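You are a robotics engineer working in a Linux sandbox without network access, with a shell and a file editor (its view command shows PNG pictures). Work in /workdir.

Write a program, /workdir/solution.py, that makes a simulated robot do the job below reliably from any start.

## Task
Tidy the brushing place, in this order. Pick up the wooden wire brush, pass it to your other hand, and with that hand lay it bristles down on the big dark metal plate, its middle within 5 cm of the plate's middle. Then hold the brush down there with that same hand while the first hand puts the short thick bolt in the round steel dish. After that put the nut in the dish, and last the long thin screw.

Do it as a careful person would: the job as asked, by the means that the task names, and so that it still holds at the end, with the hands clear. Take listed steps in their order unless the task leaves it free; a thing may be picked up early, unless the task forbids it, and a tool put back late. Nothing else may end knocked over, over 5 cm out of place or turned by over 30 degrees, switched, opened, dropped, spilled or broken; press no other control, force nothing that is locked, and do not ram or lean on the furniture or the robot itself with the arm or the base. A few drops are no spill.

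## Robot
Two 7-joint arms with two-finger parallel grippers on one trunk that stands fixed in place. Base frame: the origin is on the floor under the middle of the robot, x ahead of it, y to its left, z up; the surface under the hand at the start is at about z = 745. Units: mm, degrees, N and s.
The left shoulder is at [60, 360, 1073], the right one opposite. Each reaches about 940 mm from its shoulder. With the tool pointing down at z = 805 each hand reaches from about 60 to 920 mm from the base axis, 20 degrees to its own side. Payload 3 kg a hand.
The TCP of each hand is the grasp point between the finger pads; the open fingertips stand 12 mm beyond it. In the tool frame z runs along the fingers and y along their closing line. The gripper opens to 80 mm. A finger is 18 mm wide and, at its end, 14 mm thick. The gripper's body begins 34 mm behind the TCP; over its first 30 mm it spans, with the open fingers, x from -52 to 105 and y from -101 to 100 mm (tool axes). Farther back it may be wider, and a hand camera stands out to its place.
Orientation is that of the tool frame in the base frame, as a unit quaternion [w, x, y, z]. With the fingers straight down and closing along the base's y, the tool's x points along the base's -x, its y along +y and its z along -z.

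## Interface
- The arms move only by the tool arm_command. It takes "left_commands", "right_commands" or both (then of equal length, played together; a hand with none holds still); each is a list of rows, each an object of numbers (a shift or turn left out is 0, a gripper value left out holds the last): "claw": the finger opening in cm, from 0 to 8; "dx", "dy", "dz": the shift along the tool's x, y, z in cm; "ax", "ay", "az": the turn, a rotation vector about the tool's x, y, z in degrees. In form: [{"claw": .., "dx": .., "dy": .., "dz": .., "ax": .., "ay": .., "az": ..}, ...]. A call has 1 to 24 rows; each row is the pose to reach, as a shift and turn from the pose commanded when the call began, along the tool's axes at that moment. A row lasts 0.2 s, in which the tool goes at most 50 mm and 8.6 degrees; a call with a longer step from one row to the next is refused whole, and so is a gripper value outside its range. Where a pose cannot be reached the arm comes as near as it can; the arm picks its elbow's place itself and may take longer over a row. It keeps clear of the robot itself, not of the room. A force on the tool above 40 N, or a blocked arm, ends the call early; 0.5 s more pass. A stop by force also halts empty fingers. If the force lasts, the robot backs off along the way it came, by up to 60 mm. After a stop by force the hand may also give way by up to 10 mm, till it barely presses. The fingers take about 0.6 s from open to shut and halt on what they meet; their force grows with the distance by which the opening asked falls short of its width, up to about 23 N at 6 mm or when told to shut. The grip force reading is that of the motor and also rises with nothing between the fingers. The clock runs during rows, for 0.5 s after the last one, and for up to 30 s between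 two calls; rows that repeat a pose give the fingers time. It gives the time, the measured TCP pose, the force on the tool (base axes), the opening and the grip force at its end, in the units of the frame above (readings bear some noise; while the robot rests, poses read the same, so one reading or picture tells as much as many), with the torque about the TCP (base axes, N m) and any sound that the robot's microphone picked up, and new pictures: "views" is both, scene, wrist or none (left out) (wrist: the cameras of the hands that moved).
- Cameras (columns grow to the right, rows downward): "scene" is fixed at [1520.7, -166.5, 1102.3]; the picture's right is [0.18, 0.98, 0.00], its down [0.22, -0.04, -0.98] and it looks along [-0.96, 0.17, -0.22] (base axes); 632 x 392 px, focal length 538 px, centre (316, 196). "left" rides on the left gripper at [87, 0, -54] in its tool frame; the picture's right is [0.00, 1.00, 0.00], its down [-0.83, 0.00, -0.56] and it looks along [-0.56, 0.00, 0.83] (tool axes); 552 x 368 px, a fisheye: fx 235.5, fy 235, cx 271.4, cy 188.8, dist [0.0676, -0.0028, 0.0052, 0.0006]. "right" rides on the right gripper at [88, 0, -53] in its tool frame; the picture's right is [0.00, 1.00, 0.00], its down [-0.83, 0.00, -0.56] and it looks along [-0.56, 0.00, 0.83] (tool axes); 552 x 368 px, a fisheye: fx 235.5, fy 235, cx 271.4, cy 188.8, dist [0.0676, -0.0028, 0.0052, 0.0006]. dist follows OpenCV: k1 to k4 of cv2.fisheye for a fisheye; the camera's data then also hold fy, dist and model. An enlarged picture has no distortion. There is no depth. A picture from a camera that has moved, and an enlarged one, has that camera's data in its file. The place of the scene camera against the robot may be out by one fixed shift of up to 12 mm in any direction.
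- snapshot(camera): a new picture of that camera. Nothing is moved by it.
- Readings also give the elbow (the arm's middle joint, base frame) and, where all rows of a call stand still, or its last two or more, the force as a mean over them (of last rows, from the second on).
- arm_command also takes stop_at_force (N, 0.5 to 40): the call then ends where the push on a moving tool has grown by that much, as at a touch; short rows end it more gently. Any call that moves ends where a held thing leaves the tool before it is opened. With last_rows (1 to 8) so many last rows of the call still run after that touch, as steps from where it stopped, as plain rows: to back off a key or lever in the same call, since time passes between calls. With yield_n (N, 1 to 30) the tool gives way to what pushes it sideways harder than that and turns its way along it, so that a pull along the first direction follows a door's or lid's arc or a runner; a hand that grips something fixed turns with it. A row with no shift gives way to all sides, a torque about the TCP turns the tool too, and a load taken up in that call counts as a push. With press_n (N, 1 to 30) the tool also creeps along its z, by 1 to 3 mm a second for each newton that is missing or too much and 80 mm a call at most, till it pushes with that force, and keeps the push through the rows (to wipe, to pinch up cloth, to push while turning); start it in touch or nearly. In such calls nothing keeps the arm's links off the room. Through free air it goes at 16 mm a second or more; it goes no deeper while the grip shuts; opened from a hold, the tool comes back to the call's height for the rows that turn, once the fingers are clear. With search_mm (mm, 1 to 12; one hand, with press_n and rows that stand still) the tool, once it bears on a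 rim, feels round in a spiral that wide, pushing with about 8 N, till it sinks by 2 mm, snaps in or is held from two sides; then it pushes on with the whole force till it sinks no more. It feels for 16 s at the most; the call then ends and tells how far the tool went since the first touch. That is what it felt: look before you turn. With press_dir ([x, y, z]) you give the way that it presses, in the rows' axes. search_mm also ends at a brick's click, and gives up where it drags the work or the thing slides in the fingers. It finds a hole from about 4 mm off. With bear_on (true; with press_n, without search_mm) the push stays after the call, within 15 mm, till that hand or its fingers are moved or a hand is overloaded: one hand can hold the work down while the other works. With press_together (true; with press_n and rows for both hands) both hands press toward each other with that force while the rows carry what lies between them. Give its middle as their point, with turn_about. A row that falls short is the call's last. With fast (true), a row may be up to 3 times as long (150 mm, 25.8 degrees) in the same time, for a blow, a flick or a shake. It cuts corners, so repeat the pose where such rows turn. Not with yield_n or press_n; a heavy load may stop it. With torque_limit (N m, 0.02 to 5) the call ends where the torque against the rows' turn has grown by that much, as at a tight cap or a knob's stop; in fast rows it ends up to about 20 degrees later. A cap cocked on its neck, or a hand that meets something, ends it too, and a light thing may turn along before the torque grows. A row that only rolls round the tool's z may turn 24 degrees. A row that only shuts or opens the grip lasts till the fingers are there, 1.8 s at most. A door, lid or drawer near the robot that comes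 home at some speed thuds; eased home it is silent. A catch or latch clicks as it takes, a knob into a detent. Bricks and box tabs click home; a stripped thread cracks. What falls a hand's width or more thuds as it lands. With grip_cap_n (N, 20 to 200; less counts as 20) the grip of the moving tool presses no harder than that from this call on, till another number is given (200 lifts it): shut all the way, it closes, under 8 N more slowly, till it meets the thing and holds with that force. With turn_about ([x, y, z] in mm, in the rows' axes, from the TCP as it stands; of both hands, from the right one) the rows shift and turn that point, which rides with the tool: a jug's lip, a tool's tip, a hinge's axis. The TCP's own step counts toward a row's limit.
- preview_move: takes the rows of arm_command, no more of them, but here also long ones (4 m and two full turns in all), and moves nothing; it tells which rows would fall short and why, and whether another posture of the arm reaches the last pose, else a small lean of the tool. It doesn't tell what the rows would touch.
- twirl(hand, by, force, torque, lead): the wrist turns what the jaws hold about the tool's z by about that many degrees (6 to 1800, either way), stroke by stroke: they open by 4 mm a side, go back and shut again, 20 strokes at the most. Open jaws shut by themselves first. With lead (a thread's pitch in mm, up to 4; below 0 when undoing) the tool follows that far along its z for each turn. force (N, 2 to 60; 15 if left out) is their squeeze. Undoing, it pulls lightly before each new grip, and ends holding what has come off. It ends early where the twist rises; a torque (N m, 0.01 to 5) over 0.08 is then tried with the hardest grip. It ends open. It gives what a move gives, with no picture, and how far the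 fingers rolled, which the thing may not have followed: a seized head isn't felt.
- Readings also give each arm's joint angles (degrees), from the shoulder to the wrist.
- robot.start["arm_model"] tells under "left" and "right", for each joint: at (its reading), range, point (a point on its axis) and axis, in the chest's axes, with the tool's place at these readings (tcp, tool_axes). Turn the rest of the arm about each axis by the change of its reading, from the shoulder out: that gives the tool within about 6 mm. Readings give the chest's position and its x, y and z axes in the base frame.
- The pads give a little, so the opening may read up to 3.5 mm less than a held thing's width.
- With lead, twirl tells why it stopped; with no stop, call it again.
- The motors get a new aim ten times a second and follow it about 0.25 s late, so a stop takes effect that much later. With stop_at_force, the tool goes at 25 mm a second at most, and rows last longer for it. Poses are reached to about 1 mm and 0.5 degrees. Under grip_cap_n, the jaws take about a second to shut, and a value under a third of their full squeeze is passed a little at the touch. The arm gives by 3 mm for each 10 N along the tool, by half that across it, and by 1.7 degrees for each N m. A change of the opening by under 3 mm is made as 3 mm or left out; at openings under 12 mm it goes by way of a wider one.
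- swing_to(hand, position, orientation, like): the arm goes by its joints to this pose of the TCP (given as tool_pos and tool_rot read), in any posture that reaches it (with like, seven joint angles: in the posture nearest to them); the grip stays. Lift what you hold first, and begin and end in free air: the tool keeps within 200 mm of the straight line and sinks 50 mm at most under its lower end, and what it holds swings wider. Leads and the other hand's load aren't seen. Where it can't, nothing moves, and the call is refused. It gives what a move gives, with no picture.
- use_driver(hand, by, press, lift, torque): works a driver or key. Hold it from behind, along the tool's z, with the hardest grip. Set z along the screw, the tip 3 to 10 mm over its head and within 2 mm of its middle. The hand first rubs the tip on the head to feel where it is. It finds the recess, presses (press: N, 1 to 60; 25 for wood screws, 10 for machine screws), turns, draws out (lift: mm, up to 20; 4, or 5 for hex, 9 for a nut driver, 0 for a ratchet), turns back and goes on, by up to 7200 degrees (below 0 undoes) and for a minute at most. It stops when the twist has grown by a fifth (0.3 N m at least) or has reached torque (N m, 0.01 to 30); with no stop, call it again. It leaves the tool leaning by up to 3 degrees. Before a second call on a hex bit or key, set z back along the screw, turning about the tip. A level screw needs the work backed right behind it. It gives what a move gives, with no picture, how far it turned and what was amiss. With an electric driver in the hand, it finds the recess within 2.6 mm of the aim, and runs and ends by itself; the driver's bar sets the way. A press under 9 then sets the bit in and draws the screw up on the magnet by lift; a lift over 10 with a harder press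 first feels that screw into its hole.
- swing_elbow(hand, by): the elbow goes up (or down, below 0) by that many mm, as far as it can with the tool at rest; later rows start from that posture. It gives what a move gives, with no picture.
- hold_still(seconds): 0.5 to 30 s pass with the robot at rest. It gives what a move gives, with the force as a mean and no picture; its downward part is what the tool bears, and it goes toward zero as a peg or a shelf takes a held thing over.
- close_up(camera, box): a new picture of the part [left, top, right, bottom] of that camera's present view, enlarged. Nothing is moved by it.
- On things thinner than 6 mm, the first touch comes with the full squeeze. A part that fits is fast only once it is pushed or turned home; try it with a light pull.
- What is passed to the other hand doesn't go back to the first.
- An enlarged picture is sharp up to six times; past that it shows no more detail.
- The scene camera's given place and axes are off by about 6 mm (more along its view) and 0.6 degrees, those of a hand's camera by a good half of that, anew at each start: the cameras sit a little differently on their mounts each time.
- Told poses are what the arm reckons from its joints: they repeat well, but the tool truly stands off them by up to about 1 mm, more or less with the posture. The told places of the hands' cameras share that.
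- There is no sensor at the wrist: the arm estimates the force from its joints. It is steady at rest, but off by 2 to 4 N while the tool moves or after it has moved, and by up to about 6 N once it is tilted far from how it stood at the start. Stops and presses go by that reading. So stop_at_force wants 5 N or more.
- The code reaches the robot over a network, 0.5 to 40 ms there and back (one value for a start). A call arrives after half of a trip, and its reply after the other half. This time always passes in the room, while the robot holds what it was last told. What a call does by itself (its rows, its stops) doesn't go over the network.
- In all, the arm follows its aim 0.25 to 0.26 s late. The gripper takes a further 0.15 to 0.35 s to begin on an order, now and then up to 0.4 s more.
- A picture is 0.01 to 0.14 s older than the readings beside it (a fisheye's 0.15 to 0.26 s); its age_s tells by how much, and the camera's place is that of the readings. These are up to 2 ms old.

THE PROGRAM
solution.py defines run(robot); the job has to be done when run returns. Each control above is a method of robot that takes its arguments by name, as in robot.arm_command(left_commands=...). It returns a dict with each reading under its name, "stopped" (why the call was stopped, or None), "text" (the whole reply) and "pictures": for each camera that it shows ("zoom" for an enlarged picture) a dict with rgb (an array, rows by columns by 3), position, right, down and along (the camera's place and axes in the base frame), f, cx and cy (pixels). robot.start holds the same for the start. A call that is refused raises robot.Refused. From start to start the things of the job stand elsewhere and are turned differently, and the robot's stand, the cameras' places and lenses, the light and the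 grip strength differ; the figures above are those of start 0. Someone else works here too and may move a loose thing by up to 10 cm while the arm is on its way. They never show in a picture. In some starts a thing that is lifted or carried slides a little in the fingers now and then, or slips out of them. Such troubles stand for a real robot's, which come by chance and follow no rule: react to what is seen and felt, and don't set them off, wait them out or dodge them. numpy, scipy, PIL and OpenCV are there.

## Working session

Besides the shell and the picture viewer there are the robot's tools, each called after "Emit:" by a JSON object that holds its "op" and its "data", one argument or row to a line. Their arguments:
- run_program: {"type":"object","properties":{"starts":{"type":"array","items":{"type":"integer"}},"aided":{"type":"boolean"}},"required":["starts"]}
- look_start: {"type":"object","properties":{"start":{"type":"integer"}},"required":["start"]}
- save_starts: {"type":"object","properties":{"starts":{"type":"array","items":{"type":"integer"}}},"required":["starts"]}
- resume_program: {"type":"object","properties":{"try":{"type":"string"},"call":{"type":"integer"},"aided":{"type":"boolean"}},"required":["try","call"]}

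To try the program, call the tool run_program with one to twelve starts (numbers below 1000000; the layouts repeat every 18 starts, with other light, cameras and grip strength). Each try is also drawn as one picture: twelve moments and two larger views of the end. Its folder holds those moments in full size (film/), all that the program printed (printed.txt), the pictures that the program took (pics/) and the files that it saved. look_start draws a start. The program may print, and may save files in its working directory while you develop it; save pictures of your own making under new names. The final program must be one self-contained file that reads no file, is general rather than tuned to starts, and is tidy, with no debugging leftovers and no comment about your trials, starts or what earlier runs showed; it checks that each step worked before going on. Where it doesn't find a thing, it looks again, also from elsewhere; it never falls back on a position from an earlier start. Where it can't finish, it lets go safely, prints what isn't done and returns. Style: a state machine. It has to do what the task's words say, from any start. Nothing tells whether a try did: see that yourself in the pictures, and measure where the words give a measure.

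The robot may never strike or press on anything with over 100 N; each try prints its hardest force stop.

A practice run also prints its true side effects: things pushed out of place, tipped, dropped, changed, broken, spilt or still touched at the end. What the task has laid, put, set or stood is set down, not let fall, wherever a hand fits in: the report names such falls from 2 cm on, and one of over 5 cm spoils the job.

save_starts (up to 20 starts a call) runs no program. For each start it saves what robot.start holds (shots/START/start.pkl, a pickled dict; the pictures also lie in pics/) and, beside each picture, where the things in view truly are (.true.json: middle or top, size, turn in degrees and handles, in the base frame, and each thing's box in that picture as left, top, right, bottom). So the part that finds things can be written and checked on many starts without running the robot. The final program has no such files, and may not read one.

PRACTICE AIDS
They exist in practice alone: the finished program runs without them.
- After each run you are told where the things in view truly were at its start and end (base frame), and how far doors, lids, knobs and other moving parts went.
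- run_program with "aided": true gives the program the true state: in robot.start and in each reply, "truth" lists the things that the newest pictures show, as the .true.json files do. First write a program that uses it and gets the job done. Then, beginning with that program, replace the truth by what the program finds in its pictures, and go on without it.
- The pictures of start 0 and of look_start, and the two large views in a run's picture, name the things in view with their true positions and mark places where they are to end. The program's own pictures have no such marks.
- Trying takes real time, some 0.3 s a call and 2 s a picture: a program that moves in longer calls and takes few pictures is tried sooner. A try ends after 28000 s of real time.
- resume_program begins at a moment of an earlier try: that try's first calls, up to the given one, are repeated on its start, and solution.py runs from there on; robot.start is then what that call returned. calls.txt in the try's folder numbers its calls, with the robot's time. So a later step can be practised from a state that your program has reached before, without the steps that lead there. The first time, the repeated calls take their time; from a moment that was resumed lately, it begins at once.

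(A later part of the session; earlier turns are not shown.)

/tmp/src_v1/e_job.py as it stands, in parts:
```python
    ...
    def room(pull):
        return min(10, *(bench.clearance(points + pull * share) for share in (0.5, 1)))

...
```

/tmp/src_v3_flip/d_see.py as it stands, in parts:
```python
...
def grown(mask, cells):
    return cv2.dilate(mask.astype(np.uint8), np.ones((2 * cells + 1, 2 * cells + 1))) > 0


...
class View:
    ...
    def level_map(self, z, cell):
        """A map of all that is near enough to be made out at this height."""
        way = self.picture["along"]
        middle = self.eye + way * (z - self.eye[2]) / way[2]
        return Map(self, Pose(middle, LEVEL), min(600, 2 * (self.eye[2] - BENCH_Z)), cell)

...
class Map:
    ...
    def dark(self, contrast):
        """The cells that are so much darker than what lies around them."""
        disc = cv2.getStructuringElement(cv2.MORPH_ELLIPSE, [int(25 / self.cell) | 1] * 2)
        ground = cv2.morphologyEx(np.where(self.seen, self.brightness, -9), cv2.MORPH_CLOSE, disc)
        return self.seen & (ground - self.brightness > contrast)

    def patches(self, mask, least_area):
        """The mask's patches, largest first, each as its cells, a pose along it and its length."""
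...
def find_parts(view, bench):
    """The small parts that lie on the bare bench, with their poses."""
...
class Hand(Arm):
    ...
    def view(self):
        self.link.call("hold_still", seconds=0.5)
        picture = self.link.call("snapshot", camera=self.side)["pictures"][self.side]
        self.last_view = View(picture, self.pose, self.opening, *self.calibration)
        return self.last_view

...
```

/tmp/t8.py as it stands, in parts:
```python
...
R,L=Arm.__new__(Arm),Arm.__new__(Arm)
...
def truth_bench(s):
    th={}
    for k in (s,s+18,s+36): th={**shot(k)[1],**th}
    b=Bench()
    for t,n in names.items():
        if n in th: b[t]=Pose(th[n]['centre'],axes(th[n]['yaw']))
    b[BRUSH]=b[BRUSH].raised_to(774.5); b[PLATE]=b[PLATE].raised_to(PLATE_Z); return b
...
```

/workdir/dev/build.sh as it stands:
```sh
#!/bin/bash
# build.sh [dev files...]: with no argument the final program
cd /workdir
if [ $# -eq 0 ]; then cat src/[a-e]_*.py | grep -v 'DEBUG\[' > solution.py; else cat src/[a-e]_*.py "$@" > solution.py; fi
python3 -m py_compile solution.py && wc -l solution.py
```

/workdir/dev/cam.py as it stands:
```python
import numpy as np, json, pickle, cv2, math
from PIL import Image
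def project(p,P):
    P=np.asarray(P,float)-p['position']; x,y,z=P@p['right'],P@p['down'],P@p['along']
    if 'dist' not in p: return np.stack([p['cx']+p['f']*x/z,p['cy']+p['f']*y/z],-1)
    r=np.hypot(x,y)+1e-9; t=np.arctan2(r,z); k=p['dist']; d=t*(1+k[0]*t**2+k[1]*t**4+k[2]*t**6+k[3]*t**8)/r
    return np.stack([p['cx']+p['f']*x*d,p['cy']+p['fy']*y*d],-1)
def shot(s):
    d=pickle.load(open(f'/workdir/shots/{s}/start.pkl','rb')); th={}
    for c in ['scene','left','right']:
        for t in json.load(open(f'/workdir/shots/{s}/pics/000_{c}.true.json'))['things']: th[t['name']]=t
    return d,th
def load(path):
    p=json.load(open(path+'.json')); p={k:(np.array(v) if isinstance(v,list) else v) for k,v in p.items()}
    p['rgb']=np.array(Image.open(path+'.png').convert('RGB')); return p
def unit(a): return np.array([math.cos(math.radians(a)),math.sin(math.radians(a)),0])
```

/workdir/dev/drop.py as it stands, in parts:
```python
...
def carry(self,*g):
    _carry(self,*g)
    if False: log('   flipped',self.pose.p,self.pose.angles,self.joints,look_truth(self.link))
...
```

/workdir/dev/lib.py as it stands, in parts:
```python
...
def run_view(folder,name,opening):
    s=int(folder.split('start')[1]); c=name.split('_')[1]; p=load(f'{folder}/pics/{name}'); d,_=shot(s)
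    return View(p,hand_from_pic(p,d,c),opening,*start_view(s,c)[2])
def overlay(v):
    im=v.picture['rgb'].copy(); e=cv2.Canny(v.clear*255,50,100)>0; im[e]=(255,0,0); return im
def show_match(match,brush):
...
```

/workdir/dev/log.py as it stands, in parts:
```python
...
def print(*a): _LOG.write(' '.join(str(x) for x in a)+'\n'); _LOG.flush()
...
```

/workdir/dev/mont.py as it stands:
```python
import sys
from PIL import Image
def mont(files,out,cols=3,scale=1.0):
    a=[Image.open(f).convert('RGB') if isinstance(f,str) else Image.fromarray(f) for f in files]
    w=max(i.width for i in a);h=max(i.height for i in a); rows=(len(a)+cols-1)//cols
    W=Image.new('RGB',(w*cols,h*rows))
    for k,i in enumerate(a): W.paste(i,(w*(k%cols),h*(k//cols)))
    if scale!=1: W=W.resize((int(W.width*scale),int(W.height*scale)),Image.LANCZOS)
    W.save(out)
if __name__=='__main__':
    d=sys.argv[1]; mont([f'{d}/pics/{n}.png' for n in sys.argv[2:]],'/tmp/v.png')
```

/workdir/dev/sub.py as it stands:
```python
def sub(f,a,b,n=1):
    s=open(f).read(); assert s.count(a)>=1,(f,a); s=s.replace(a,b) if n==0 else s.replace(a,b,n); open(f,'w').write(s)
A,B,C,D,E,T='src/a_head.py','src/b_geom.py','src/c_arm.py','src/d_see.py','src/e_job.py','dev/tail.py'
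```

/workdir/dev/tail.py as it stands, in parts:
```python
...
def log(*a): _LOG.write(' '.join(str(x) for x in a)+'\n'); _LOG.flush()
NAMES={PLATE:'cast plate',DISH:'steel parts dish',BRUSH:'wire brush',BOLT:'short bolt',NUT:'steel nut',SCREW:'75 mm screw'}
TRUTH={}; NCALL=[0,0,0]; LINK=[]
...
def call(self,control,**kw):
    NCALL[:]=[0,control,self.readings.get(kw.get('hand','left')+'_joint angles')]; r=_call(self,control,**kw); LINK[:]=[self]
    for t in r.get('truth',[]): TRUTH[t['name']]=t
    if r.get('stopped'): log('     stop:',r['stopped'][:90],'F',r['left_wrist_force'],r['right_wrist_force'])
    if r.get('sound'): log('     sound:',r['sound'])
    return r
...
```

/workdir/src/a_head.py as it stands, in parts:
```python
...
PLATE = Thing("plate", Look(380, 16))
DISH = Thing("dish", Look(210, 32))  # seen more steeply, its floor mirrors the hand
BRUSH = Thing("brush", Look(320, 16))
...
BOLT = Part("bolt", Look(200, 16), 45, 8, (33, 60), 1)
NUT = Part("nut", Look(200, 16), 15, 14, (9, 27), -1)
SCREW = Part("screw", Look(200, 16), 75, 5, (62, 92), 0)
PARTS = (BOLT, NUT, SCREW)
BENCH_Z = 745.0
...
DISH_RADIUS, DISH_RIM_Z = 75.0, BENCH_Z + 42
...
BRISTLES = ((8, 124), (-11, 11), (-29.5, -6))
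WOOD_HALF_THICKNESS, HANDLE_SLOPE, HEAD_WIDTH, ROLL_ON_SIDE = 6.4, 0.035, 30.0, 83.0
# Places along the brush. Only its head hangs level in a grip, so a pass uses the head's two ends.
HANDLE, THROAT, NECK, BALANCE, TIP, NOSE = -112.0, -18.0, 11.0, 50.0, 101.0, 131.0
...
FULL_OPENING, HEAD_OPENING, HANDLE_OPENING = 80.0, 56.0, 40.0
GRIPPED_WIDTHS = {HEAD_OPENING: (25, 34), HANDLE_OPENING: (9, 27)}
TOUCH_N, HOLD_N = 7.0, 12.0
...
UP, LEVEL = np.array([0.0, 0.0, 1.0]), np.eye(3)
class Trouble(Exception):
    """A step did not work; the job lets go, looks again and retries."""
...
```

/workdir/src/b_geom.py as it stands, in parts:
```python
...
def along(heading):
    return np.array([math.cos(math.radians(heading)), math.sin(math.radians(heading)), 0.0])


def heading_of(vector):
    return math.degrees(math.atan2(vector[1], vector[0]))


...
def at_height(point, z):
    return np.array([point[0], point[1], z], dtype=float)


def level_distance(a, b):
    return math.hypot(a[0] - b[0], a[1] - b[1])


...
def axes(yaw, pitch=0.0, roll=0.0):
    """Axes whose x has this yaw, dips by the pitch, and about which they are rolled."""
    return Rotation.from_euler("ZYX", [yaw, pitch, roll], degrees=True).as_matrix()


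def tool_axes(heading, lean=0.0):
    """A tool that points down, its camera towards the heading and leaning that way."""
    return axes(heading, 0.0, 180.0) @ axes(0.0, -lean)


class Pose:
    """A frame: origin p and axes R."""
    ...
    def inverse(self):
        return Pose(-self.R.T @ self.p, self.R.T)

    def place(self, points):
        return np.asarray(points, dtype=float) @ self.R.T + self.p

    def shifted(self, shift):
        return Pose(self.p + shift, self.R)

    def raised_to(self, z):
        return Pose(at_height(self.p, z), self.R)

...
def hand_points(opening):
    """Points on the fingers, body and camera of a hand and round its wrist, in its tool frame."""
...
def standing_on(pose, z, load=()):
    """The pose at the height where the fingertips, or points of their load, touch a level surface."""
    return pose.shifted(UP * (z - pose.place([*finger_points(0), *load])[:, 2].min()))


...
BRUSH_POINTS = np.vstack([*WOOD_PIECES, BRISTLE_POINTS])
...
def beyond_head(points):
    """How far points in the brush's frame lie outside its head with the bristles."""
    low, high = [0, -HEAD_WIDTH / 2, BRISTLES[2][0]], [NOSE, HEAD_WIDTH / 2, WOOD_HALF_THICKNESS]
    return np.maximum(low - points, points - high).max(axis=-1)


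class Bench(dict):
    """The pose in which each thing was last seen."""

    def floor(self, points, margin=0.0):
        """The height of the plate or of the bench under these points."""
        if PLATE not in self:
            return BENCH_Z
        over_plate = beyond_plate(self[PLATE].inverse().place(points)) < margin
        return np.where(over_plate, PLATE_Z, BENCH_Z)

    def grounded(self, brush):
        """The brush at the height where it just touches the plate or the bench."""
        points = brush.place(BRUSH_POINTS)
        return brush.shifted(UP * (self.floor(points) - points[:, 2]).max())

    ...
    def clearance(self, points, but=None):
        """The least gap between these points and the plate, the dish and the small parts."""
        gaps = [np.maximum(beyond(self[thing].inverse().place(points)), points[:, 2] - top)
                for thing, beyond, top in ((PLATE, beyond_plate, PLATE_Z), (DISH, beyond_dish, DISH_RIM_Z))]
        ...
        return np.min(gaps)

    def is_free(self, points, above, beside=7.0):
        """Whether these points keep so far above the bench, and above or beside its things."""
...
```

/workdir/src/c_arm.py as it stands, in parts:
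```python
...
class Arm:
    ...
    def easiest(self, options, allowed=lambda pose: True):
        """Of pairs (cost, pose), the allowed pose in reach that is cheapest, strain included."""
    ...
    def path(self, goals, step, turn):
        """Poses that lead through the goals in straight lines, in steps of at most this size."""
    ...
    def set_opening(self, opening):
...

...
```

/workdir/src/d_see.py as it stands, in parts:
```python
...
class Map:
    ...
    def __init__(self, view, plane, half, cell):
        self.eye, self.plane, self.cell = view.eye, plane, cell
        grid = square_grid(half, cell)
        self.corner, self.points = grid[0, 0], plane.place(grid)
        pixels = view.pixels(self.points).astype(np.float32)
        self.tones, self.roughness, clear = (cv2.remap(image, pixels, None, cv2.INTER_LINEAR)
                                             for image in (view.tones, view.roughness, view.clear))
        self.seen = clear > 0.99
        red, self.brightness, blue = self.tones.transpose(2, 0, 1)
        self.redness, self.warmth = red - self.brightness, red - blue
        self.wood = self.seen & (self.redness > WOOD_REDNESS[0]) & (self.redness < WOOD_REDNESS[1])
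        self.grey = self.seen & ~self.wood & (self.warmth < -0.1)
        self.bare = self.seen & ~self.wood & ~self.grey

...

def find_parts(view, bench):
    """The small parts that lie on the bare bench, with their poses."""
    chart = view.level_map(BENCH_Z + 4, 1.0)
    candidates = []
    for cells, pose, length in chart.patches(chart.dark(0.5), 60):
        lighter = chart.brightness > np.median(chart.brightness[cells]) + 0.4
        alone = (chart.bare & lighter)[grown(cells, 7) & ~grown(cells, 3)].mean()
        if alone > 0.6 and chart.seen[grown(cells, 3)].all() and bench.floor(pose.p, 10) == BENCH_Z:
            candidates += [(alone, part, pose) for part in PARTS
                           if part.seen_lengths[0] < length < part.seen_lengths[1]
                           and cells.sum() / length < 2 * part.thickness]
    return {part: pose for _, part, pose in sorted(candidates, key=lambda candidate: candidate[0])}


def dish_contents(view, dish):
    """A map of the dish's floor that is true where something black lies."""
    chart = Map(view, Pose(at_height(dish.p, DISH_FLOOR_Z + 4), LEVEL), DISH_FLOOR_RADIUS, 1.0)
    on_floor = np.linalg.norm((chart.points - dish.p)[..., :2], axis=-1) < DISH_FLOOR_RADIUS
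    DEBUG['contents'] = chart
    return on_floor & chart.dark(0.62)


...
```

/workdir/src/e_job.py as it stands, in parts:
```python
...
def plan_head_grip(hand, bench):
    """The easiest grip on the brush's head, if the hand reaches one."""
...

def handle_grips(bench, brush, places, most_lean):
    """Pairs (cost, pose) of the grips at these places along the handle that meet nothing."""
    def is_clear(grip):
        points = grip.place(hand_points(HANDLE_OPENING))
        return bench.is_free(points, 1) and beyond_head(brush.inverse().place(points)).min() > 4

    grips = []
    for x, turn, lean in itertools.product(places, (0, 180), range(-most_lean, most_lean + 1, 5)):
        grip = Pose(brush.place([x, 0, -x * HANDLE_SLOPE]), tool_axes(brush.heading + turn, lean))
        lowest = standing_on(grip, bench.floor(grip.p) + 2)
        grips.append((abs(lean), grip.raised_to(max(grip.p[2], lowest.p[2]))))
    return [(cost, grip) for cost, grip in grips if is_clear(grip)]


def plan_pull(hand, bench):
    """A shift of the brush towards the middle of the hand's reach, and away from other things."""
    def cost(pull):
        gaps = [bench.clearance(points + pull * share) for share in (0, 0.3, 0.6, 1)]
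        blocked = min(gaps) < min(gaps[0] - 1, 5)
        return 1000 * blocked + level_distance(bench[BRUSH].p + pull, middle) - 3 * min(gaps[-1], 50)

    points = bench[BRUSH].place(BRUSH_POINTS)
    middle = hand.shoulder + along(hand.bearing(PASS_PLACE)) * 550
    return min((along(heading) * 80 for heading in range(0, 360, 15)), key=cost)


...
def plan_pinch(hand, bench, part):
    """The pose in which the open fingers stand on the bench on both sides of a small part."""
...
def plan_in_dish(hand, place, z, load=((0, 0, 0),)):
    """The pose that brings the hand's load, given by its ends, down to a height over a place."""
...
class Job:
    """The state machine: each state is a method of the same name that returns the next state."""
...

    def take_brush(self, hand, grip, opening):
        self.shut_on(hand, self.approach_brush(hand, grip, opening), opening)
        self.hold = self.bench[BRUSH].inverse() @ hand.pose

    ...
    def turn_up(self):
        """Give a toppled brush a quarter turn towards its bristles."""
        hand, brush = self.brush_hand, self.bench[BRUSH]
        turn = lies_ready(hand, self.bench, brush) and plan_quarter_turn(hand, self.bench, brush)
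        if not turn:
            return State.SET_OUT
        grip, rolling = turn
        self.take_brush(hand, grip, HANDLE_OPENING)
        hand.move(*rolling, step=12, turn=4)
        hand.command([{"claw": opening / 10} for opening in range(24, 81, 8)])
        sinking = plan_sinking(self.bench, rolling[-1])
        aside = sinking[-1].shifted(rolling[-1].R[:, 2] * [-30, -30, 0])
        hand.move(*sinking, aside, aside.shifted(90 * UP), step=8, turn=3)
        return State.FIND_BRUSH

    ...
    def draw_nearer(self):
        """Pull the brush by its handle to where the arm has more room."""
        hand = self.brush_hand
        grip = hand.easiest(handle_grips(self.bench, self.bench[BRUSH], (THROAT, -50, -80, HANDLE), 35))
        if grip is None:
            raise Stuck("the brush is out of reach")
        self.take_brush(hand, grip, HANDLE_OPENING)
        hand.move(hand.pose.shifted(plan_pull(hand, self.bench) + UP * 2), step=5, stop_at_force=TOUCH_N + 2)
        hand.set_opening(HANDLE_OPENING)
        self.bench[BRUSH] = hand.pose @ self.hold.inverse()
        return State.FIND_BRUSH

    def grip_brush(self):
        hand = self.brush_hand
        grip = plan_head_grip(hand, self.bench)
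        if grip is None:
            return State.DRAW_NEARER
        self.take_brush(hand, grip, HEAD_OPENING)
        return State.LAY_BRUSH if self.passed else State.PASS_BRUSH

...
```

```bash
cd /workdir; cat > /tmp/v1.py <<'EOF'
exec(open('/workdir/dev/lib.py').read())
from PIL import Image
v=run_view('runs/023_start15','431_right',45)
b=Bench(); b[PLATE]=Pose([667,263,761],axes(-75)); b[DISH]=Pose([845,-366,787],LEVEL)
chart=v.level_map(BENCH_Z+4,1.0)
im=np.clip(np.exp(chart.tones)*170,0,255).astype(np.uint8); im[~chart.seen]//=3
d=chart.dark(0.5); im2=im.copy(); im2[d]=(255,0,0)
for cells,pose,length in chart.patches(d,60):
    lighter = chart.brightness > np.median(chart.brightness[cells]) + 0.4
    print(pose.p,round(length),cells.sum(),(chart.bare & lighter)[grown(cells, 7) & ~grown(cells, 3)].mean().round(2),chart.seen[grown(cells, 3)].all())
o=overlay(v); o=cv2.resize(o,None,fx=im.shape[0]/o.shape[0],fy=im.shape[0]/o.shape[0])
Image.fromarray(np.hstack([o,im2])).save('/tmp/v1.png'); print(im.shape)
EOF
python3 /tmp/v1.py
```

```text
[ 594.  -178.2  749. ] 62 516 0.85 False
[ 672.5 -128.8  749. ] 51 430 1.0 True
[ 813.8 -326.1  749. ] 41 308 1.0 True
[716.7 -28.8 749. ] 23 268 1.0 True
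[830.4  77.5 749. ] 31 109 0.8 TrueTraceback (most recent call last):
  File "/tmp/v1.py", line 11, in <module>
    o=overlay(v); o=cv2.resize(o,None,fx=im.shape[0]/o.shape[0],fy=im.shape[0]/o.shape[0])
  File "<string>", line 26, in overlay
cv2.error: OpenCV(4.12.0) /io/opencv/modules/imgproc/src/canny.cpp:768: error: (-215:Assertion failed) _src.depth() == CV_8U in function 'Canny'
```

View /tmp/v1.png

```text
The path /tmp/v1.png does not exist. Please provide a valid path.
```

```bash
cd /workdir; sed -i 's/cv2.Canny(v.clear\*255,50,100)/cv2.Canny((v.clear*255).astype(np.uint8),50,100)/' dev/lib.py; python3 /tmp/v1.py | tail -1
```

```text
(418, 418, 3)
```

View /tmp/v1.png

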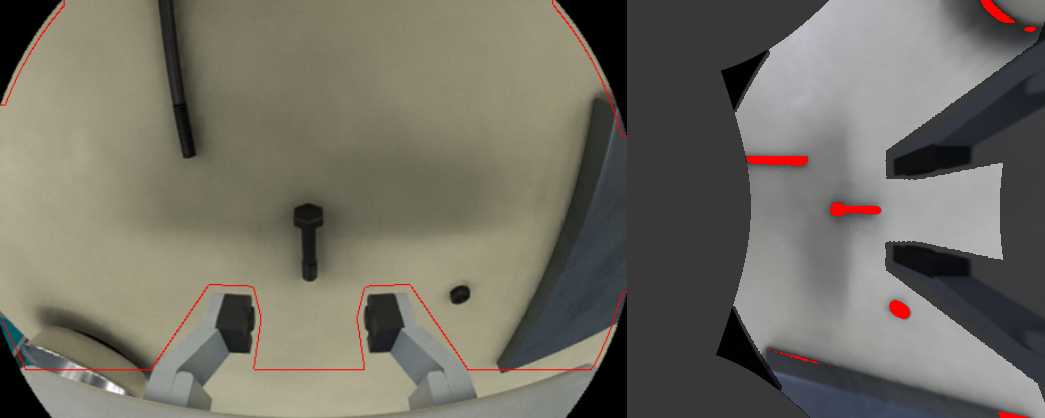

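```bash
cd /workdir; ls runs | sed 's/_start.*//' | uniq -c | tr '\n' ' '; cat > /tmp/fp.py <<'EOF'
exec(open('/workdir/dev/lib.py').read())
import re,os
names={PLATE:'cast plate',DISH:'steel parts dish',BOLT:'short bolt',NUT:'steel nut',SCREW:'75 mm screw'}
rows=[]
for pat in sys.argv[1:]:
  for folder in sorted(glob.glob('runs/'+pat)):
    s=int(folder.split('start')[1])
    if s>57: continue
    th={}
    for k in (s%18,s%18+18,s%18+36): th={**shot(k)[1],**th}
    b=Bench({t:Pose(th[n]['centre'],axes(th[n]['yaw'])) for t,n in names.items() if n in th})
    for f in sorted(glob.glob(folder+'/pics/*_right.png')):
        name=os.path.basename(f)[:-4]
        v=run_view(folder,name,80)
        if v.hand.p[2]<830: v=run_view(folder,name,45)
        chart=v.level_map(BENCH_Z+4,1.0)
        for cells,pose,length in chart.patches(chart.dark(0.5),60):
            med=np.median(chart.brightness[cells]); ring=grown(cells,7)&~grown(cells,3)
            alone=(chart.bare&(chart.brightness>med+0.4))[ring].mean()
            if not(alone>0.6 and chart.seen[grown(cells,3)].all() and b.floor(pose.p,10)==BENCH_Z): continue
            edge=cells[[0,-1]].any() or cells[:,[0,-1]].any()
            for part in PARTS:
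                if part.seen_lengths[0]<length<part.seen_lengths[1] and cells.sum()/length<2*part.thickness:
                    d=level_distance(pose.p,b[part].p) if part in b else 999
                    rows.append((folder,name,part.name,pose.p[0],pose.p[1],d,alone,med,med-np.median(chart.brightness[ring]),np.percentile(chart.brightness[cells],15)-np.median(chart.brightness[ring]),length,cells.sum()/length,edge,level_distance(pose.p,b[DISH].p),np.linalg.norm(pose.p-v.eye),np.median(chart.warmth[cells])))
pickle.dump(rows,open('/tmp/fp_%s.pkl'%sys.argv[1][:3],'wb')); print(len(rows))
EOF
(timeout 560 python3 /tmp/fp.py '014_*' '013_*' '012_*' & timeout 560 python3 /tmp/fp.py '023_*' '011_*'; wait)
```

```text
      1 002       2 003       1 004       6 005       1 008       4 009       1 010       2 011       7 012      12 013      12 014       1 015      12 016       6 017       6 018       6 019       6 020      10 021       9 022       9 023 422
505
```

```bash
cd /workdir; cat > /tmp/fp2.py <<'EOF'
import pickle,glob,numpy as np
rows=sum((pickle.load(open(f,'rb')) for f in glob.glob('/tmp/fp_*.pkl')),[])
good=[r for r in rows if r[5]<12]
for p in('bolt','nut','screw'):
    g=np.array([r[6:12]+r[14:] for r in good if r[2]==p],float); print(p,len(g))
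    for q in(0,2,50,98,100): print('  ',q,np.percentile(g,q,axis=0).round(2))
print('alone med contrast c15 length width edge ddish range warmth')
seen=set()
for r in rows:
    if r[5]>=12:
        k=(r[0],r[2],round(r[3]/30),round(r[4]/30))
        if k in seen: continue
        seen.add(k); print(r[0][5:],r[1][:3],r[2],*[int(x) for x in r[3:6]],'|',*[round(float(x),2) for x in r[6:10]],*[int(x) for x in r[10:15]],round(float(r[15]),2))
EOF
python3 /tmp/fp2.py | cut -c1-130 | head -90
```

```text
bolt 275
   0 [  0.64  -1.82  -1.5   -1.91  44.01   6.34 109.61  -0.18]
   2 [  0.85  -1.76  -1.46  -1.75  44.07   7.3  125.31  -0.15]
   50 [ 1.0000e+00 -1.3100e+00 -1.0500e+00 -1.3500e+00  4.7010e+01  8.5300e+00
  3.2344e+02 -4.0000e-02]
   98 [ 1.0000e+00 -9.4000e-01 -8.7000e-01 -1.0900e+00  5.5930e+01  1.3990e+01
  4.8915e+02  4.0000e-02]
   100 [ 1.0000e+00 -8.6000e-01 -7.2000e-01 -8.6000e-01  5.7910e+01  1.5620e+01
  5.4712e+02  7.0000e-02]
nut 231
   0 [ 0.6  -2.08 -1.65 -2.21 12.26  8.01 98.66 -0.19]
   2 [  0.99  -1.93  -1.6   -2.1   13.44   8.79 122.72  -0.15]
   50 [ 1.0000e+00 -1.3100e+00 -1.2000e+00 -1.5800e+00  1.7280e+01  1.0480e+01
  2.3552e+02 -4.0000e-02]
   98 [ 1.0000e+00 -7.4000e-01 -6.9000e-01 -8.2000e-01  2.2160e+01  1.1500e+01
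  5.2072e+02  6.0000e-02]
   100 [ 1.0000e+00 -6.5000e-01 -6.4000e-01 -7.0000e-01  2.5700e+01  1.1850e+01
  5.5097e+02  8.0000e-02]
screw 276
   0 [ 0.89 -1.82 -1.38 -1.68 71.01  4.52 98.91 -0.18]
   2 [  0.98  -1.6   -1.31  -1.59  74.     5.26 122.46  -0.13]
   50 [ 1.000e+00 -1.130e+00 -9.700e-01 -1.200e+00  7.508e+01  6.150e+00
  2.921e+02 -3.000e-02]
   98 [ 1.0000e+00 -7.7000e-01 -7.0000e-01 -8.4000e-01  8.3500e+01  9.5000e+00
  4.5687e+02  3.0000e-02]
   100 [ 1.000e+00 -6.700e-01 -5.800e-01 -6.800e-01  8.912e+01  9.840e+00
  4.828e+02  5.000e-02]
alone med contrast c15 length width edge ddish range warmth
014_start11 132 screw 562 -327 88 | 1.0 -1.16 -1.11 -1.36 78 6 0 311 236 -0.03
014_start16 063 screw 814 -389 251 | 0.72 -1.19 -0.52 -0.58 72 7 0 64 320 -0.05
014_start19 033 screw 792 -443 302 | 0.65 -1.14 -0.57 -0.66 78 5 0 57 370 0.0
014_start19 080 screw 748 -434 261 | 0.74 -1.21 -0.55 -0.65 78 7 0 58 335 0.03
014_start20 010 screw 1092 -567 648 | 0.64 -0.67 -0.49 -0.59 67 1 1 416 516 -0.25
014_start21 062 screw 591 -350 159 | 0.75 -1.12 -0.5 -0.61 80 7 0 59 253 0.01
014_start22 019 bolt 826 -207 204 | 0.7 -1.27 -0.52 -0.62 59 8 0 60 252 -0.04
014_start24 062 screw 750 -425 257 | 0.71 -1.32 -0.52 -0.58 82 7 0 56 324 -0.02
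014_start26 063 screw 795 -342 263 | 0.75 -1.23 -0.56 -0.63 90 8 0 58 330 0.02
013_start11 038 nut 903 -491 575 | 0.65 -0.81 -0.59 -0.66 15 4 1 82 726 -0.13
013_start12 085 bolt 589 -183 22 | 1.0 -1.51 -1.14 -1.33 45 8 0 220 196 -0.11
013_start13 066 bolt 764 -293 224 | 0.82 -1.64 -0.53 -0.65 45 6 0 53 300 0.05
013_start14 066 screw 684 -352 155 | 0.78 -1.33 -0.7 -0.84 76 9 0 54 231 -0.05
013_start14 116 bolt 661 -350 181 | 0.68 -1.28 -0.54 -0.64 56 8 0 56 225 -0.05
013_start15 076 screw 823 -312 270 | 0.69 -1.17 -0.51 -0.56 85 7 0 57 327 0.03
013_start15 079 bolt 821 -320 249 | 1.0 -1.86 -0.7 -0.99 34 6 1 51 326 0.11
013_start15 098 screw 825 -311 271 | 0.72 -1.21 -0.52 -0.57 84 7 0 58 329 0.03
013_start15 156 nut 897 402 510 | 1.0 -1.78 -1.54 -1.73 25 14 1 770 711 0.11
013_start20 096 screw 1091 -567 647 | 0.66 -0.68 -0.5 -0.6 67 1 1 416 514 -0.17
013_start26 063 screw 795 -342 264 | 0.76 -1.22 -0.55 -0.63 91 8 0 58 329 0.02
013_start26 121 bolt 782 -346 251 | 0.64 -1.16 -0.5 -0.54 56 7 0 60 347 0.0
013_start5 102 screw 789 -262 264 | 0.63 -1.2 -0.47 -0.52 62 6 0 59 309 0.01
013_start6 080 bolt 690 -266 82 | 1.0 -1.16 -1.11 -1.49 46 11 0 226 295 -0.02
013_start6 140 screw 494 -195 95 | 1.0 -1.33 -1.1 -1.48 75 8 0 393 141 -0.06
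013_start6 152 screw 495 -193 96 | 1.0 -1.22 -0.92 -1.05 75 5 0 394 202 -0.08
013_start6 156 screw 494 -192 97 | 1.0 -1.33 -1.1 -1.39 79 6 0 395 138 -0.13
013_start8 063 screw 800 -338 264 | 0.74 -1.23 -0.54 -0.6 79 7 0 61 327 0.02
013_start9 106 screw 695 -323 182 | 0.62 -1.39 -0.7 -0.78 73 7 0 55 244 -0.03
012_start1 102 screw 742 -434 256 | 0.77 -1.27 -0.56 -0.65 89 8 0 60 326 -0.02
012_start10 190 screw 587 -207 22 | 1.0 -1.42 -1.0 -1.25 75 6 0 265 202 -0.01
012_start17 031 nut 847 309 779 | 0.64 -1.87 -1.14 -1.23 20 10 0 537 683 0.2
012_start17 035 bolt 752 -213 130 | 0.99 -1.74 -0.77 -1.0 57 7 1 48 315 0.13
012_start17 107 bolt 773 -269 159 | 1.0 -1.86 -0.56 -0.73 36 5 1 50 275 0.13
012_start3 102 screw 590 -349 157 | 0.71 -1.14 -0.48 -0.56 79 6 0 60 259 0.05
012_start8 062 screw 795 -339 261 | 0.66 -1.2 -0.49 -0.55 80 6 0 61 325 0.01
023_start12 021 nut 733 -264 151 | 0.66 -1.64 -0.46 -0.51 23 4 0 56 313 0.02
023_start12 040 bolt 619 -208 61 | 1.0 -0.86 -0.8 -1.02 46 6 0 181 409 -0.05
023_start14 042 nut 656 -167 288 | 1.0 -0.95 -0.61 -0.85 24 3 1 239 359 0.02
023_start14 217 screw 688 -352 158 | 0.79 -1.43 -0.75 -0.93 67 8 0 55 233 -0.06
023_start14 264 bolt 663 -350 180 | 0.7 -1.37 -0.57 -0.65 58 8 0 56 227 -0.06
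023_start15 048 bolt 816 -322 248 | 1.0 -1.85 -0.7 -0.98 34 6 1 52 362 0.12
023_start15 062 nut 717 -29 56 | 1.0 -0.97 -0.74 -0.94 14 8 0 360 340 -0.03
023_start15 229 screw 832 -307 275 | 0.62 -1.16 -0.46 -0.5 69 6 0 59 327 0.04
023_start15 309 bolt 837 -305 248 | 0.63 -1.21 -0.46 -0.51 55 6 0 60 328 0.03
023_start16 047 nut 901 313 741 | 0.72 -1.7 -0.96 -1.02 18 9 0 766 638 -0.01
023_start16 102 screw 671 -217 104 | 1.0 -1.29 -1.22 -1.62 62 9 0 284 247 -0.06
023_start16 209 screw 819 -389 256 | 0.63 -1.14 -0.48 -0.53 62 7 0 62 323 -0.06
023_start16 212 bolt 802 -409 230 | 0.79 -1.73 -0.71 -1.0 54 7 1 51 309 -0.04
023_start17 046 nut 848 308 778 | 0.7 -1.74 -1.04 -1.14 19 9 0 536 663 0.14
023_start17 285 bolt 772 -268 158 | 1.0 -1.85 -0.53 -0.71 38 5 1 50 269 0.12
023_start2 158 nut 724 -46 396 | 0.75 -0.69 -0.6 -0.66 13 6 0 234 166 0.25
023_start2 180 screw 622 -172 102 | 1.0 -1.35 -1.22 -1.65 65 9 1 285 273 -0.01
023_start2 329 screw 566 -209 35 | 1.0 -1.34 -0.91 -1.35 75 6 0 340 191 -0.05
023_start4 024 screw 822 -212 292 | 0.68 -1.27 -0.52 -0.62 81 9 0 56 227 0.0
011_start3 066 screw 591 -349 158 | 0.78 -1.1 -0.51 -0.6 78 7 0 60 260 0.04
```

```bash
cd /workdir; cat > /tmp/ed.py <<'EOF'
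exec(open('/workdir/dev/sub.py').read())
sub(D,'''        self.seen = clear > 0.99
''','''        self.seen = np.pad(clear[1:-1, 1:-1] > 0.99, 1)
''')
s=open(D).read()
a=s.index('def find_parts'); b=s.index('def dish_contents')
s=s[:a]+'''def find_parts(view, bench):
    """The small parts that lie on the bare bench, with their poses."""
    chart = view.level_map(BENCH_Z + 4, 1.0)
    candidates = []
    for cells, pose, length in chart.patches(chart.dark(0.5), 60):
        lighter = chart.brightness > np.median(chart.brightness[cells]) + 0.4
        alone = (chart.bare & lighter)[grown(cells, 7) & ~grown(cells, 3)].mean()
        if alone < 0.6 or not chart.seen[grown(cells, 3)].all() or bench.is_covered(pose.p):
            continue
        for part in PARTS:
            shortest, longest = part.seen_lengths
            if shortest < length < longest and cells.sum() / length < 2 * part.thickness:
                moved = level_distance(pose.p, bench.get(part, pose).p)
                candidates.append((alone - moved / 1000, part, pose))
    return {part: pose for _, part, pose in sorted(candidates, key=lambda candidate: candidate[0])}


'''+s[b:]
open(D,'w').write(s)
sub(B,'''    def grounded(self, brush):''','''    def is_covered(self, point):
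        """Whether this place is taken by the plate, or by the dish and the shadow at its foot."""
        return any(thing in self and beyond(self[thing].inverse().place(point)) < margin
                   for thing, beyond, margin in ((PLATE, beyond_plate, 10), (DISH, beyond_dish, -9)))

    def grounded(self, brush):''')
sub(B,'def floor(self, points, margin=0.0):','def floor(self, points):')
sub(B,'place(points)) < margin\n        return np.where','place(points)) < 0\n        return np.where')
EOF
python3 /tmp/ed.py; grep -n "floor(" src/*.py | cut -c1-140
cat > /tmp/mv.py <<'EOF'
exec(open('/tmp/t8.py').read().split("if __name__")[0])
rng=np.random.default_rng(0)
for s in range(18):
    b0=truth_bench(s); c=collections.Counter(); bad=[]
    for k in range(40):
        b=Bench(b0); sh=along(rng.uniform(0,360))*rng.uniform(60,100)
        b[BRUSH]=Pose(b0[BRUSH].p+sh,axes(b0[BRUSH].heading+rng.uniform(-15,15)))
        if b.clearance(b[BRUSH].place(BRUSH_POINTS))<3: continue
        if plan_head_grip(R,b) is not None: c['head']+=1
        elif R.easiest(handle_grips(b,b[BRUSH],(THROAT,-50,-80,HANDLE),35)) is not None: c['pull']+=1
        else: c['STUCK']+=1; bad.append(b[BRUSH].p[:2].round().astype(int).tolist())
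    pc=collections.Counter()
    for part in PARTS:
        if part not in b0: continue
        for k in range(15):
            b=Bench(b0); sh=along(rng.uniform(0,360))*rng.uniform(60,100)
            b[part]=Pose(b0[part].p+sh,axes(b0[part].heading+rng.uniform(-30,30)))
            if b.clearance(b[part].place([[-part.length/2,0,0],[0,0,0],[part.length/2,0,0]]),but=part)<8: continue
            ok=plan_pinch(R,b,part) is not None
            pc[part.name+('' if ok else '_NONE')]+=1
    print(s,dict(c),bad[:4],{k:v for k,v in pc.items() if 'NONE' in k})
EOF
python3 /tmp/mv.py
```

```text
src/b_geom.py:136:    def floor(self, points):
src/b_geom.py:151:        return brush.shifted(UP * (self.floor(points) - points[:, 2]).max())
src/e_job.py:29:        lowest = standing_on(grip, bench.floor(grip.p) + 2)
src/e_job.py:50:    floor = bench.floor(points)
0 {'pull': 3, 'head': 37} [] {}
1 {'head': 31, 'pull': 6, 'STUCK': 3} [[930, -162], [931, -184], [917, -139]] {}
2 {'head': 16} [] {'screw_NONE': 2}
3 {'head': 38, 'pull': 1} [] {'bolt_NONE': 2}
4 {'pull': 31, 'head': 9} [] {'bolt_NONE': 1, 'screw_NONE': 1}
5 {'head': 20, 'pull': 20} [] {}
6 {'head': 40} [] {'screw_NONE': 1}
7 {'head': 30} [] {'screw_NONE': 1}
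8 {'head': 24, 'pull': 5} [] {'bolt_NONE': 1, 'screw_NONE': 1}
9 {'head': 40} [] {}
10 {'pull': 18, 'head': 20, 'STUCK': 2} [[896, 19], [887, 30]] {'bolt_NONE': 1}
11 {'head': 33} [] {'bolt_NONE': 1, 'screw_NONE': 1}
12 {'head': 23, 'pull': 4} [] {'screw_NONE': 1}
13 {'head': 37, 'STUCK': 3} [[942, -37], [950, -87], [954, -51]] {'screw_NONE': 1}
14 {'head': 37} [] {'bolt_NONE': 1}
15 {'head': 18, 'pull': 2} [] {}
16 {'head': 40} [] {'bolt_NONE': 1}
17 {'head': 21, 'pull': 2} [] {'bolt_NONE': 1}
```

```bash
cd /workdir; cat > /tmp/mv2.py <<'EOF'
exec(open('/tmp/t8.py').read().split("if __name__")[0])
rng=np.random.default_rng(0); n=0; c=collections.Counter()
for s in range(18):
    b0=truth_bench(s)
    for part in PARTS:
        if part not in b0: continue
        for k in range(30):
            b=Bench(b0); sh=along(rng.uniform(0,360))*rng.uniform(60,100)
            b[part]=Pose(b0[part].p+sh,axes(b0[part].heading+rng.uniform(-30,30)))
            for q in PARTS[:PARTS.index(part)]: b.pop(q,None)
            if b.clearance(b[part].place(np.linspace([-part.length/2,0,0],[part.length/2,0,0],7)),but=part)<8: continue
            n+=1
            if plan_pinch(R,b,part) is None:
                why=[]
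                for t in (PLATE,DISH,*PARTS):
                    if t is part or t not in b: continue
                    b2=Bench(b); b2[t]=b[t].shifted([0,0,-500]) if t in PARTS else b[t].shifted([3000,0,0])
                    if plan_pinch(R,b2,part) is not None: why.append(t.name)
                c[part.name,tuple(why)]+=1
                if not why: print(s,part.name,b[part].p,b[part].heading)
print(n,c)
EOF
python3 /tmp/mv2.py; grep -h -B3 -A9 "no longer where" runs/01[2346]_*/log.txt | grep -E "spot r (bolt|nut|screw)|no longer" | cut -c1-110 | head -40
```

```text
1563 Counter({('bolt', ('screw',)): 22, ('bolt', ('nut',)): 2, ('bolt', ('dish',)): 1})
  !! Trouble the brush is no longer where it was seen
  !! Trouble the brush is no longer where it was seen
  !! Trouble the brush is no longer where it was seen
  !! Trouble the brush is no longer where it was seen
   spot r bolt [ 671.3 -119.5  749. ] [179.4   0.    0. ] ERR [-0.7  0.5] 
   spot r bolt [ 821.6 -320.1  749. ] [-157.1    0.     0. ] ERR [ 149.6 -200.1] 
  !! Trouble the bolt is no longer where it was seen
   spot r bolt NONE 
   spot r bolt [ 670.1 -120.7  749. ] [177.8   0.    0. ] ERR [-1.9 -0.7] 
   spot r bolt [ 671.7 -119.4  749. ] [178.6   0.    0. ] ERR [-0.3  0.6] 
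  !! Trouble the brush is no longer where it was seen
  !! Trouble the brush is no longer where it was seen
   spot r screw [ 537.4 -280.6  749. ] [179.5   0.    0. ] ERR [-0.6 -0.6] 
   spot r screw [ 494.  -195.1  749. ] [179.3   0.    0. ] ERR [-2.  -2.1] 
  !! Trouble the screw is no longer where it was seen
   spot r screw [ 495.2 -193.5  749. ] [179.4   0.    0. ] ERR [-0.8 -0.5] 
   spot r screw [ 494.3 -193.   749. ] [179.9   0.    0. ] ERR [-1.7  0. ] 
  !! Trouble the brush is no longer where it was seen
   spot r screw [ 487.8 -280.1  749. ] [-179.7    0.     0. ] ERR [-0.2 -0.1] 
   spot r screw NONE 
  !! Trouble the screw is no longer where it was seen
   spot r screw [ 562.4 -327.1  749. ] [-179.6    0.     0. ] ERR [ 0.4 -0.1] 
   spot r screw [ 563.2 -327.6  749. ] [-179.8    0.     0. ] ERR [ 1.2 -0.6] 
  !! Trouble the brush is no longer where it was seen
  !! Trouble the brush is no longer where it was seen
  !! Trouble the brush is no longer where it was seen
  !! Trouble the brush is no longer where it was seen
  !! Trouble the brush is no longer where it was seen
  !! Trouble the brush is no longer where it was seen
  !! Trouble the brush is no longer where it was seen
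  !! Trouble the brush is no longer where it was seen
  !! Trouble the brush is no longer where it was seen
  !! Trouble the brush is no longer where it was seen
  !! Trouble the brush is no longer where it was seen
  !! Trouble the brush is no longer where it was seen
```

```bash
cd /workdir; cat > /tmp/ed.py <<'EOF'
exec(open('/workdir/dev/sub.py').read())
s=open(E).read()
a=s.index('def handle_grips'); b=s.index('def plan_pull')
s=s[:a]+'''def opening_for(brush, grip):
    return HEAD_OPENING if brush.inverse().place(grip.p)[0] > 0 else HANDLE_OPENING


def clear_grips(bench, brush, places, most_lean):
    """Pairs (cost, pose) of the grips at these places that meet nothing, however the brush lies."""
    def is_clear(grip):
        points = grip.place(hand_points(opening_for(brush, grip)))
        return bench.is_free(points, 1) and beyond_head(brush.inverse().place(points)).min() > 4

    grips = []
    for x, turn, lean in itertools.product(places, (0, 180), range(-most_lean, most_lean + 1, 5)):
        wood = brush.place([x, 0, -min(x, 0) * HANDLE_SLOPE])
        middle = brush.place([x, 0, HEAD_MIDDLE_Z]) if x > 0 else wood
        grip = Pose(at_height(middle, wood[2]), tool_axes(brush.heading + turn, lean))
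        lowest = standing_on(grip, bench.floor(grip.p) + 2)
        grips.append((abs(lean), grip.raised_to(max(grip.p[2], lowest.p[2]))))
    return [(cost, grip) for cost, grip in grips if is_clear(grip)]


'''+s[b:]
s=s.replace('handle_grips(','clear_grips(')
open(E,'w').write(s)
sub(A,'WOOD_HALF_THICKNESS, HANDLE_SLOPE, HEAD_WIDTH, ROLL_ON_SIDE = 6.4, 0.035, 30.0, 83.0','WOOD_HALF_THICKNESS, HANDLE_SLOPE, ROLL_ON_SIDE = 6.4, 0.035, 83.0\nHEAD_WIDTH, HEAD_MIDDLE_Z = 30.0, -11.5')
sub(A,'HEAD_OPENING: (25, 34)','HEAD_OPENING: (25, 39)')
sub(E,'''    def take_brush(self, hand, grip, opening):
''','''    def take_brush(self, hand, grip):
        opening = opening_for(self.bench[BRUSH], grip)
''')
sub(E,'self.take_brush(hand, grip, HANDLE_OPENING)','self.take_brush(hand, grip)',0)
sub(E,'self.take_brush(hand, grip, HEAD_OPENING)','self.take_brush(hand, grip)',0)
sub(E,'''        """Pull the brush by its handle to where the arm has more room."""
        hand = self.brush_hand
        grip = hand.easiest(clear_grips(self.bench, self.bench[BRUSH], (THROAT, -50, -80, HANDLE), 35))
''','''        """Pull the brush along the bench to where the arm has more room."""
        hand, brush = self.brush_hand, self.bench[BRUSH]
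        grip = (hand.easiest(clear_grips(self.bench, brush, (THROAT, -50, -80, HANDLE, -125), 35))
                or hand.easiest(clear_grips(self.bench, brush, (BALANCE, TIP, 116), 35)))
''')
sub(E,'''step=5, stop_at_force=TOUCH_N + 2)
        hand.set_opening(HANDLE_OPENING)
''','''step=5, stop_at_force=TOUCH_N + 2)
        hand.set_opening(opening_for(brush, grip))
''')
EOF
python3 /tmp/ed.py; python3 - <<'EOF'
s=open('/tmp/mv.py').read()
s=s.replace("elif R.easiest(handle_grips(b,b[BRUSH],(THROAT,-50,-80,HANDLE),35)) is not None: c['pull']+=1","elif R.easiest(clear_grips(b,b[BRUSH],(THROAT,-50,-80,HANDLE,-125),35)) is not None: c['pull']+=1\n        elif R.easiest(clear_grips(b,b[BRUSH],(BALANCE,TIP,116),35)) is not None: c['pullhead']+=1")
s=s.replace("for s in range(18)","for s in (1,4,6,10,13)").replace("range(40)","range(100)").replace("range(15)","range(0)")
open('/tmp/mv.py','w').write(s)
EOF
cd /workdir; python3 /tmp/mv.py
```

```text
1 {'head': 83, 'STUCK': 2, 'pullhead': 11, 'pull': 3} [[943, -139], [945, -174]] {}
4 {'pull': 63, 'head': 37} [] {}
6 {'head': 100} [] {}
10 {'pull': 65, 'head': 34, 'STUCK': 1} [[924, 4]] {}
13 {'head': 89, 'pullhead': 9, 'STUCK': 2} [[919, 19], [946, -34]] {}
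```

```bash
cd /workdir; cat > dev/droppart.py <<'EOF'


# ======== development: let parts fall beside the dish on purpose
_put_part=Job.put_part; DROPS={}
def put_part(self):
    if 'rng' not in DROPS: DROPS['rng']=np.random.default_rng(int(abs(self.first.link.robot.start['left_tool_pos'][0]*1000+self.first.link.robot.start['right_tool_pos'][1]*10))+SEED)
    rng=DROPS['rng']; hand,part=self.first,self.parts_left[0]
    if part.name in DROPS or rng.uniform()>SHARE: DROPS[part.name]=1; return _put_part(self)
    DROPS[part.name]=1
    load = self.hold.inverse().place([(side * part.length / 2, 0, -3) for side in (-1, 1)])
    hand.carry(standing_on(hand.pose, DISH_RIM_Z + 8, load))
    dish=self.bench[DISH]; way=heading_of(hand.pose.p-dish.p)+rng.uniform(-20,20)
    at=plan_in_dish(hand,dish.p+along(way)*rng.uniform(78,100),DISH_RIM_Z+8,load)
    hand.carry(at); log('  DROP',part.name,hand.pose.p,'dish',dish.p)
    self.bench[part]=Pose(at_height(hand.pose.p, BENCH_Z), LEVEL)
    hand.set_opening(hand.opening+16); self.first.link.call('hold_still',seconds=1); self.first.link.call('snapshot',camera='scene')
    t=TRUTH.get(NAMES[part]); log('RESULT fell',part.name,t and t['centre'],t and t['yaw'],t and round(level_distance(t['centre'],dish.p)))
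    raise Trouble('dropped on purpose')
Job.put_part=put_part
SEED=1; SHARE=0.8
EOF
dev/build.sh dev/tail.py dev/droppart.py
```

```text
1369 solution.py
```

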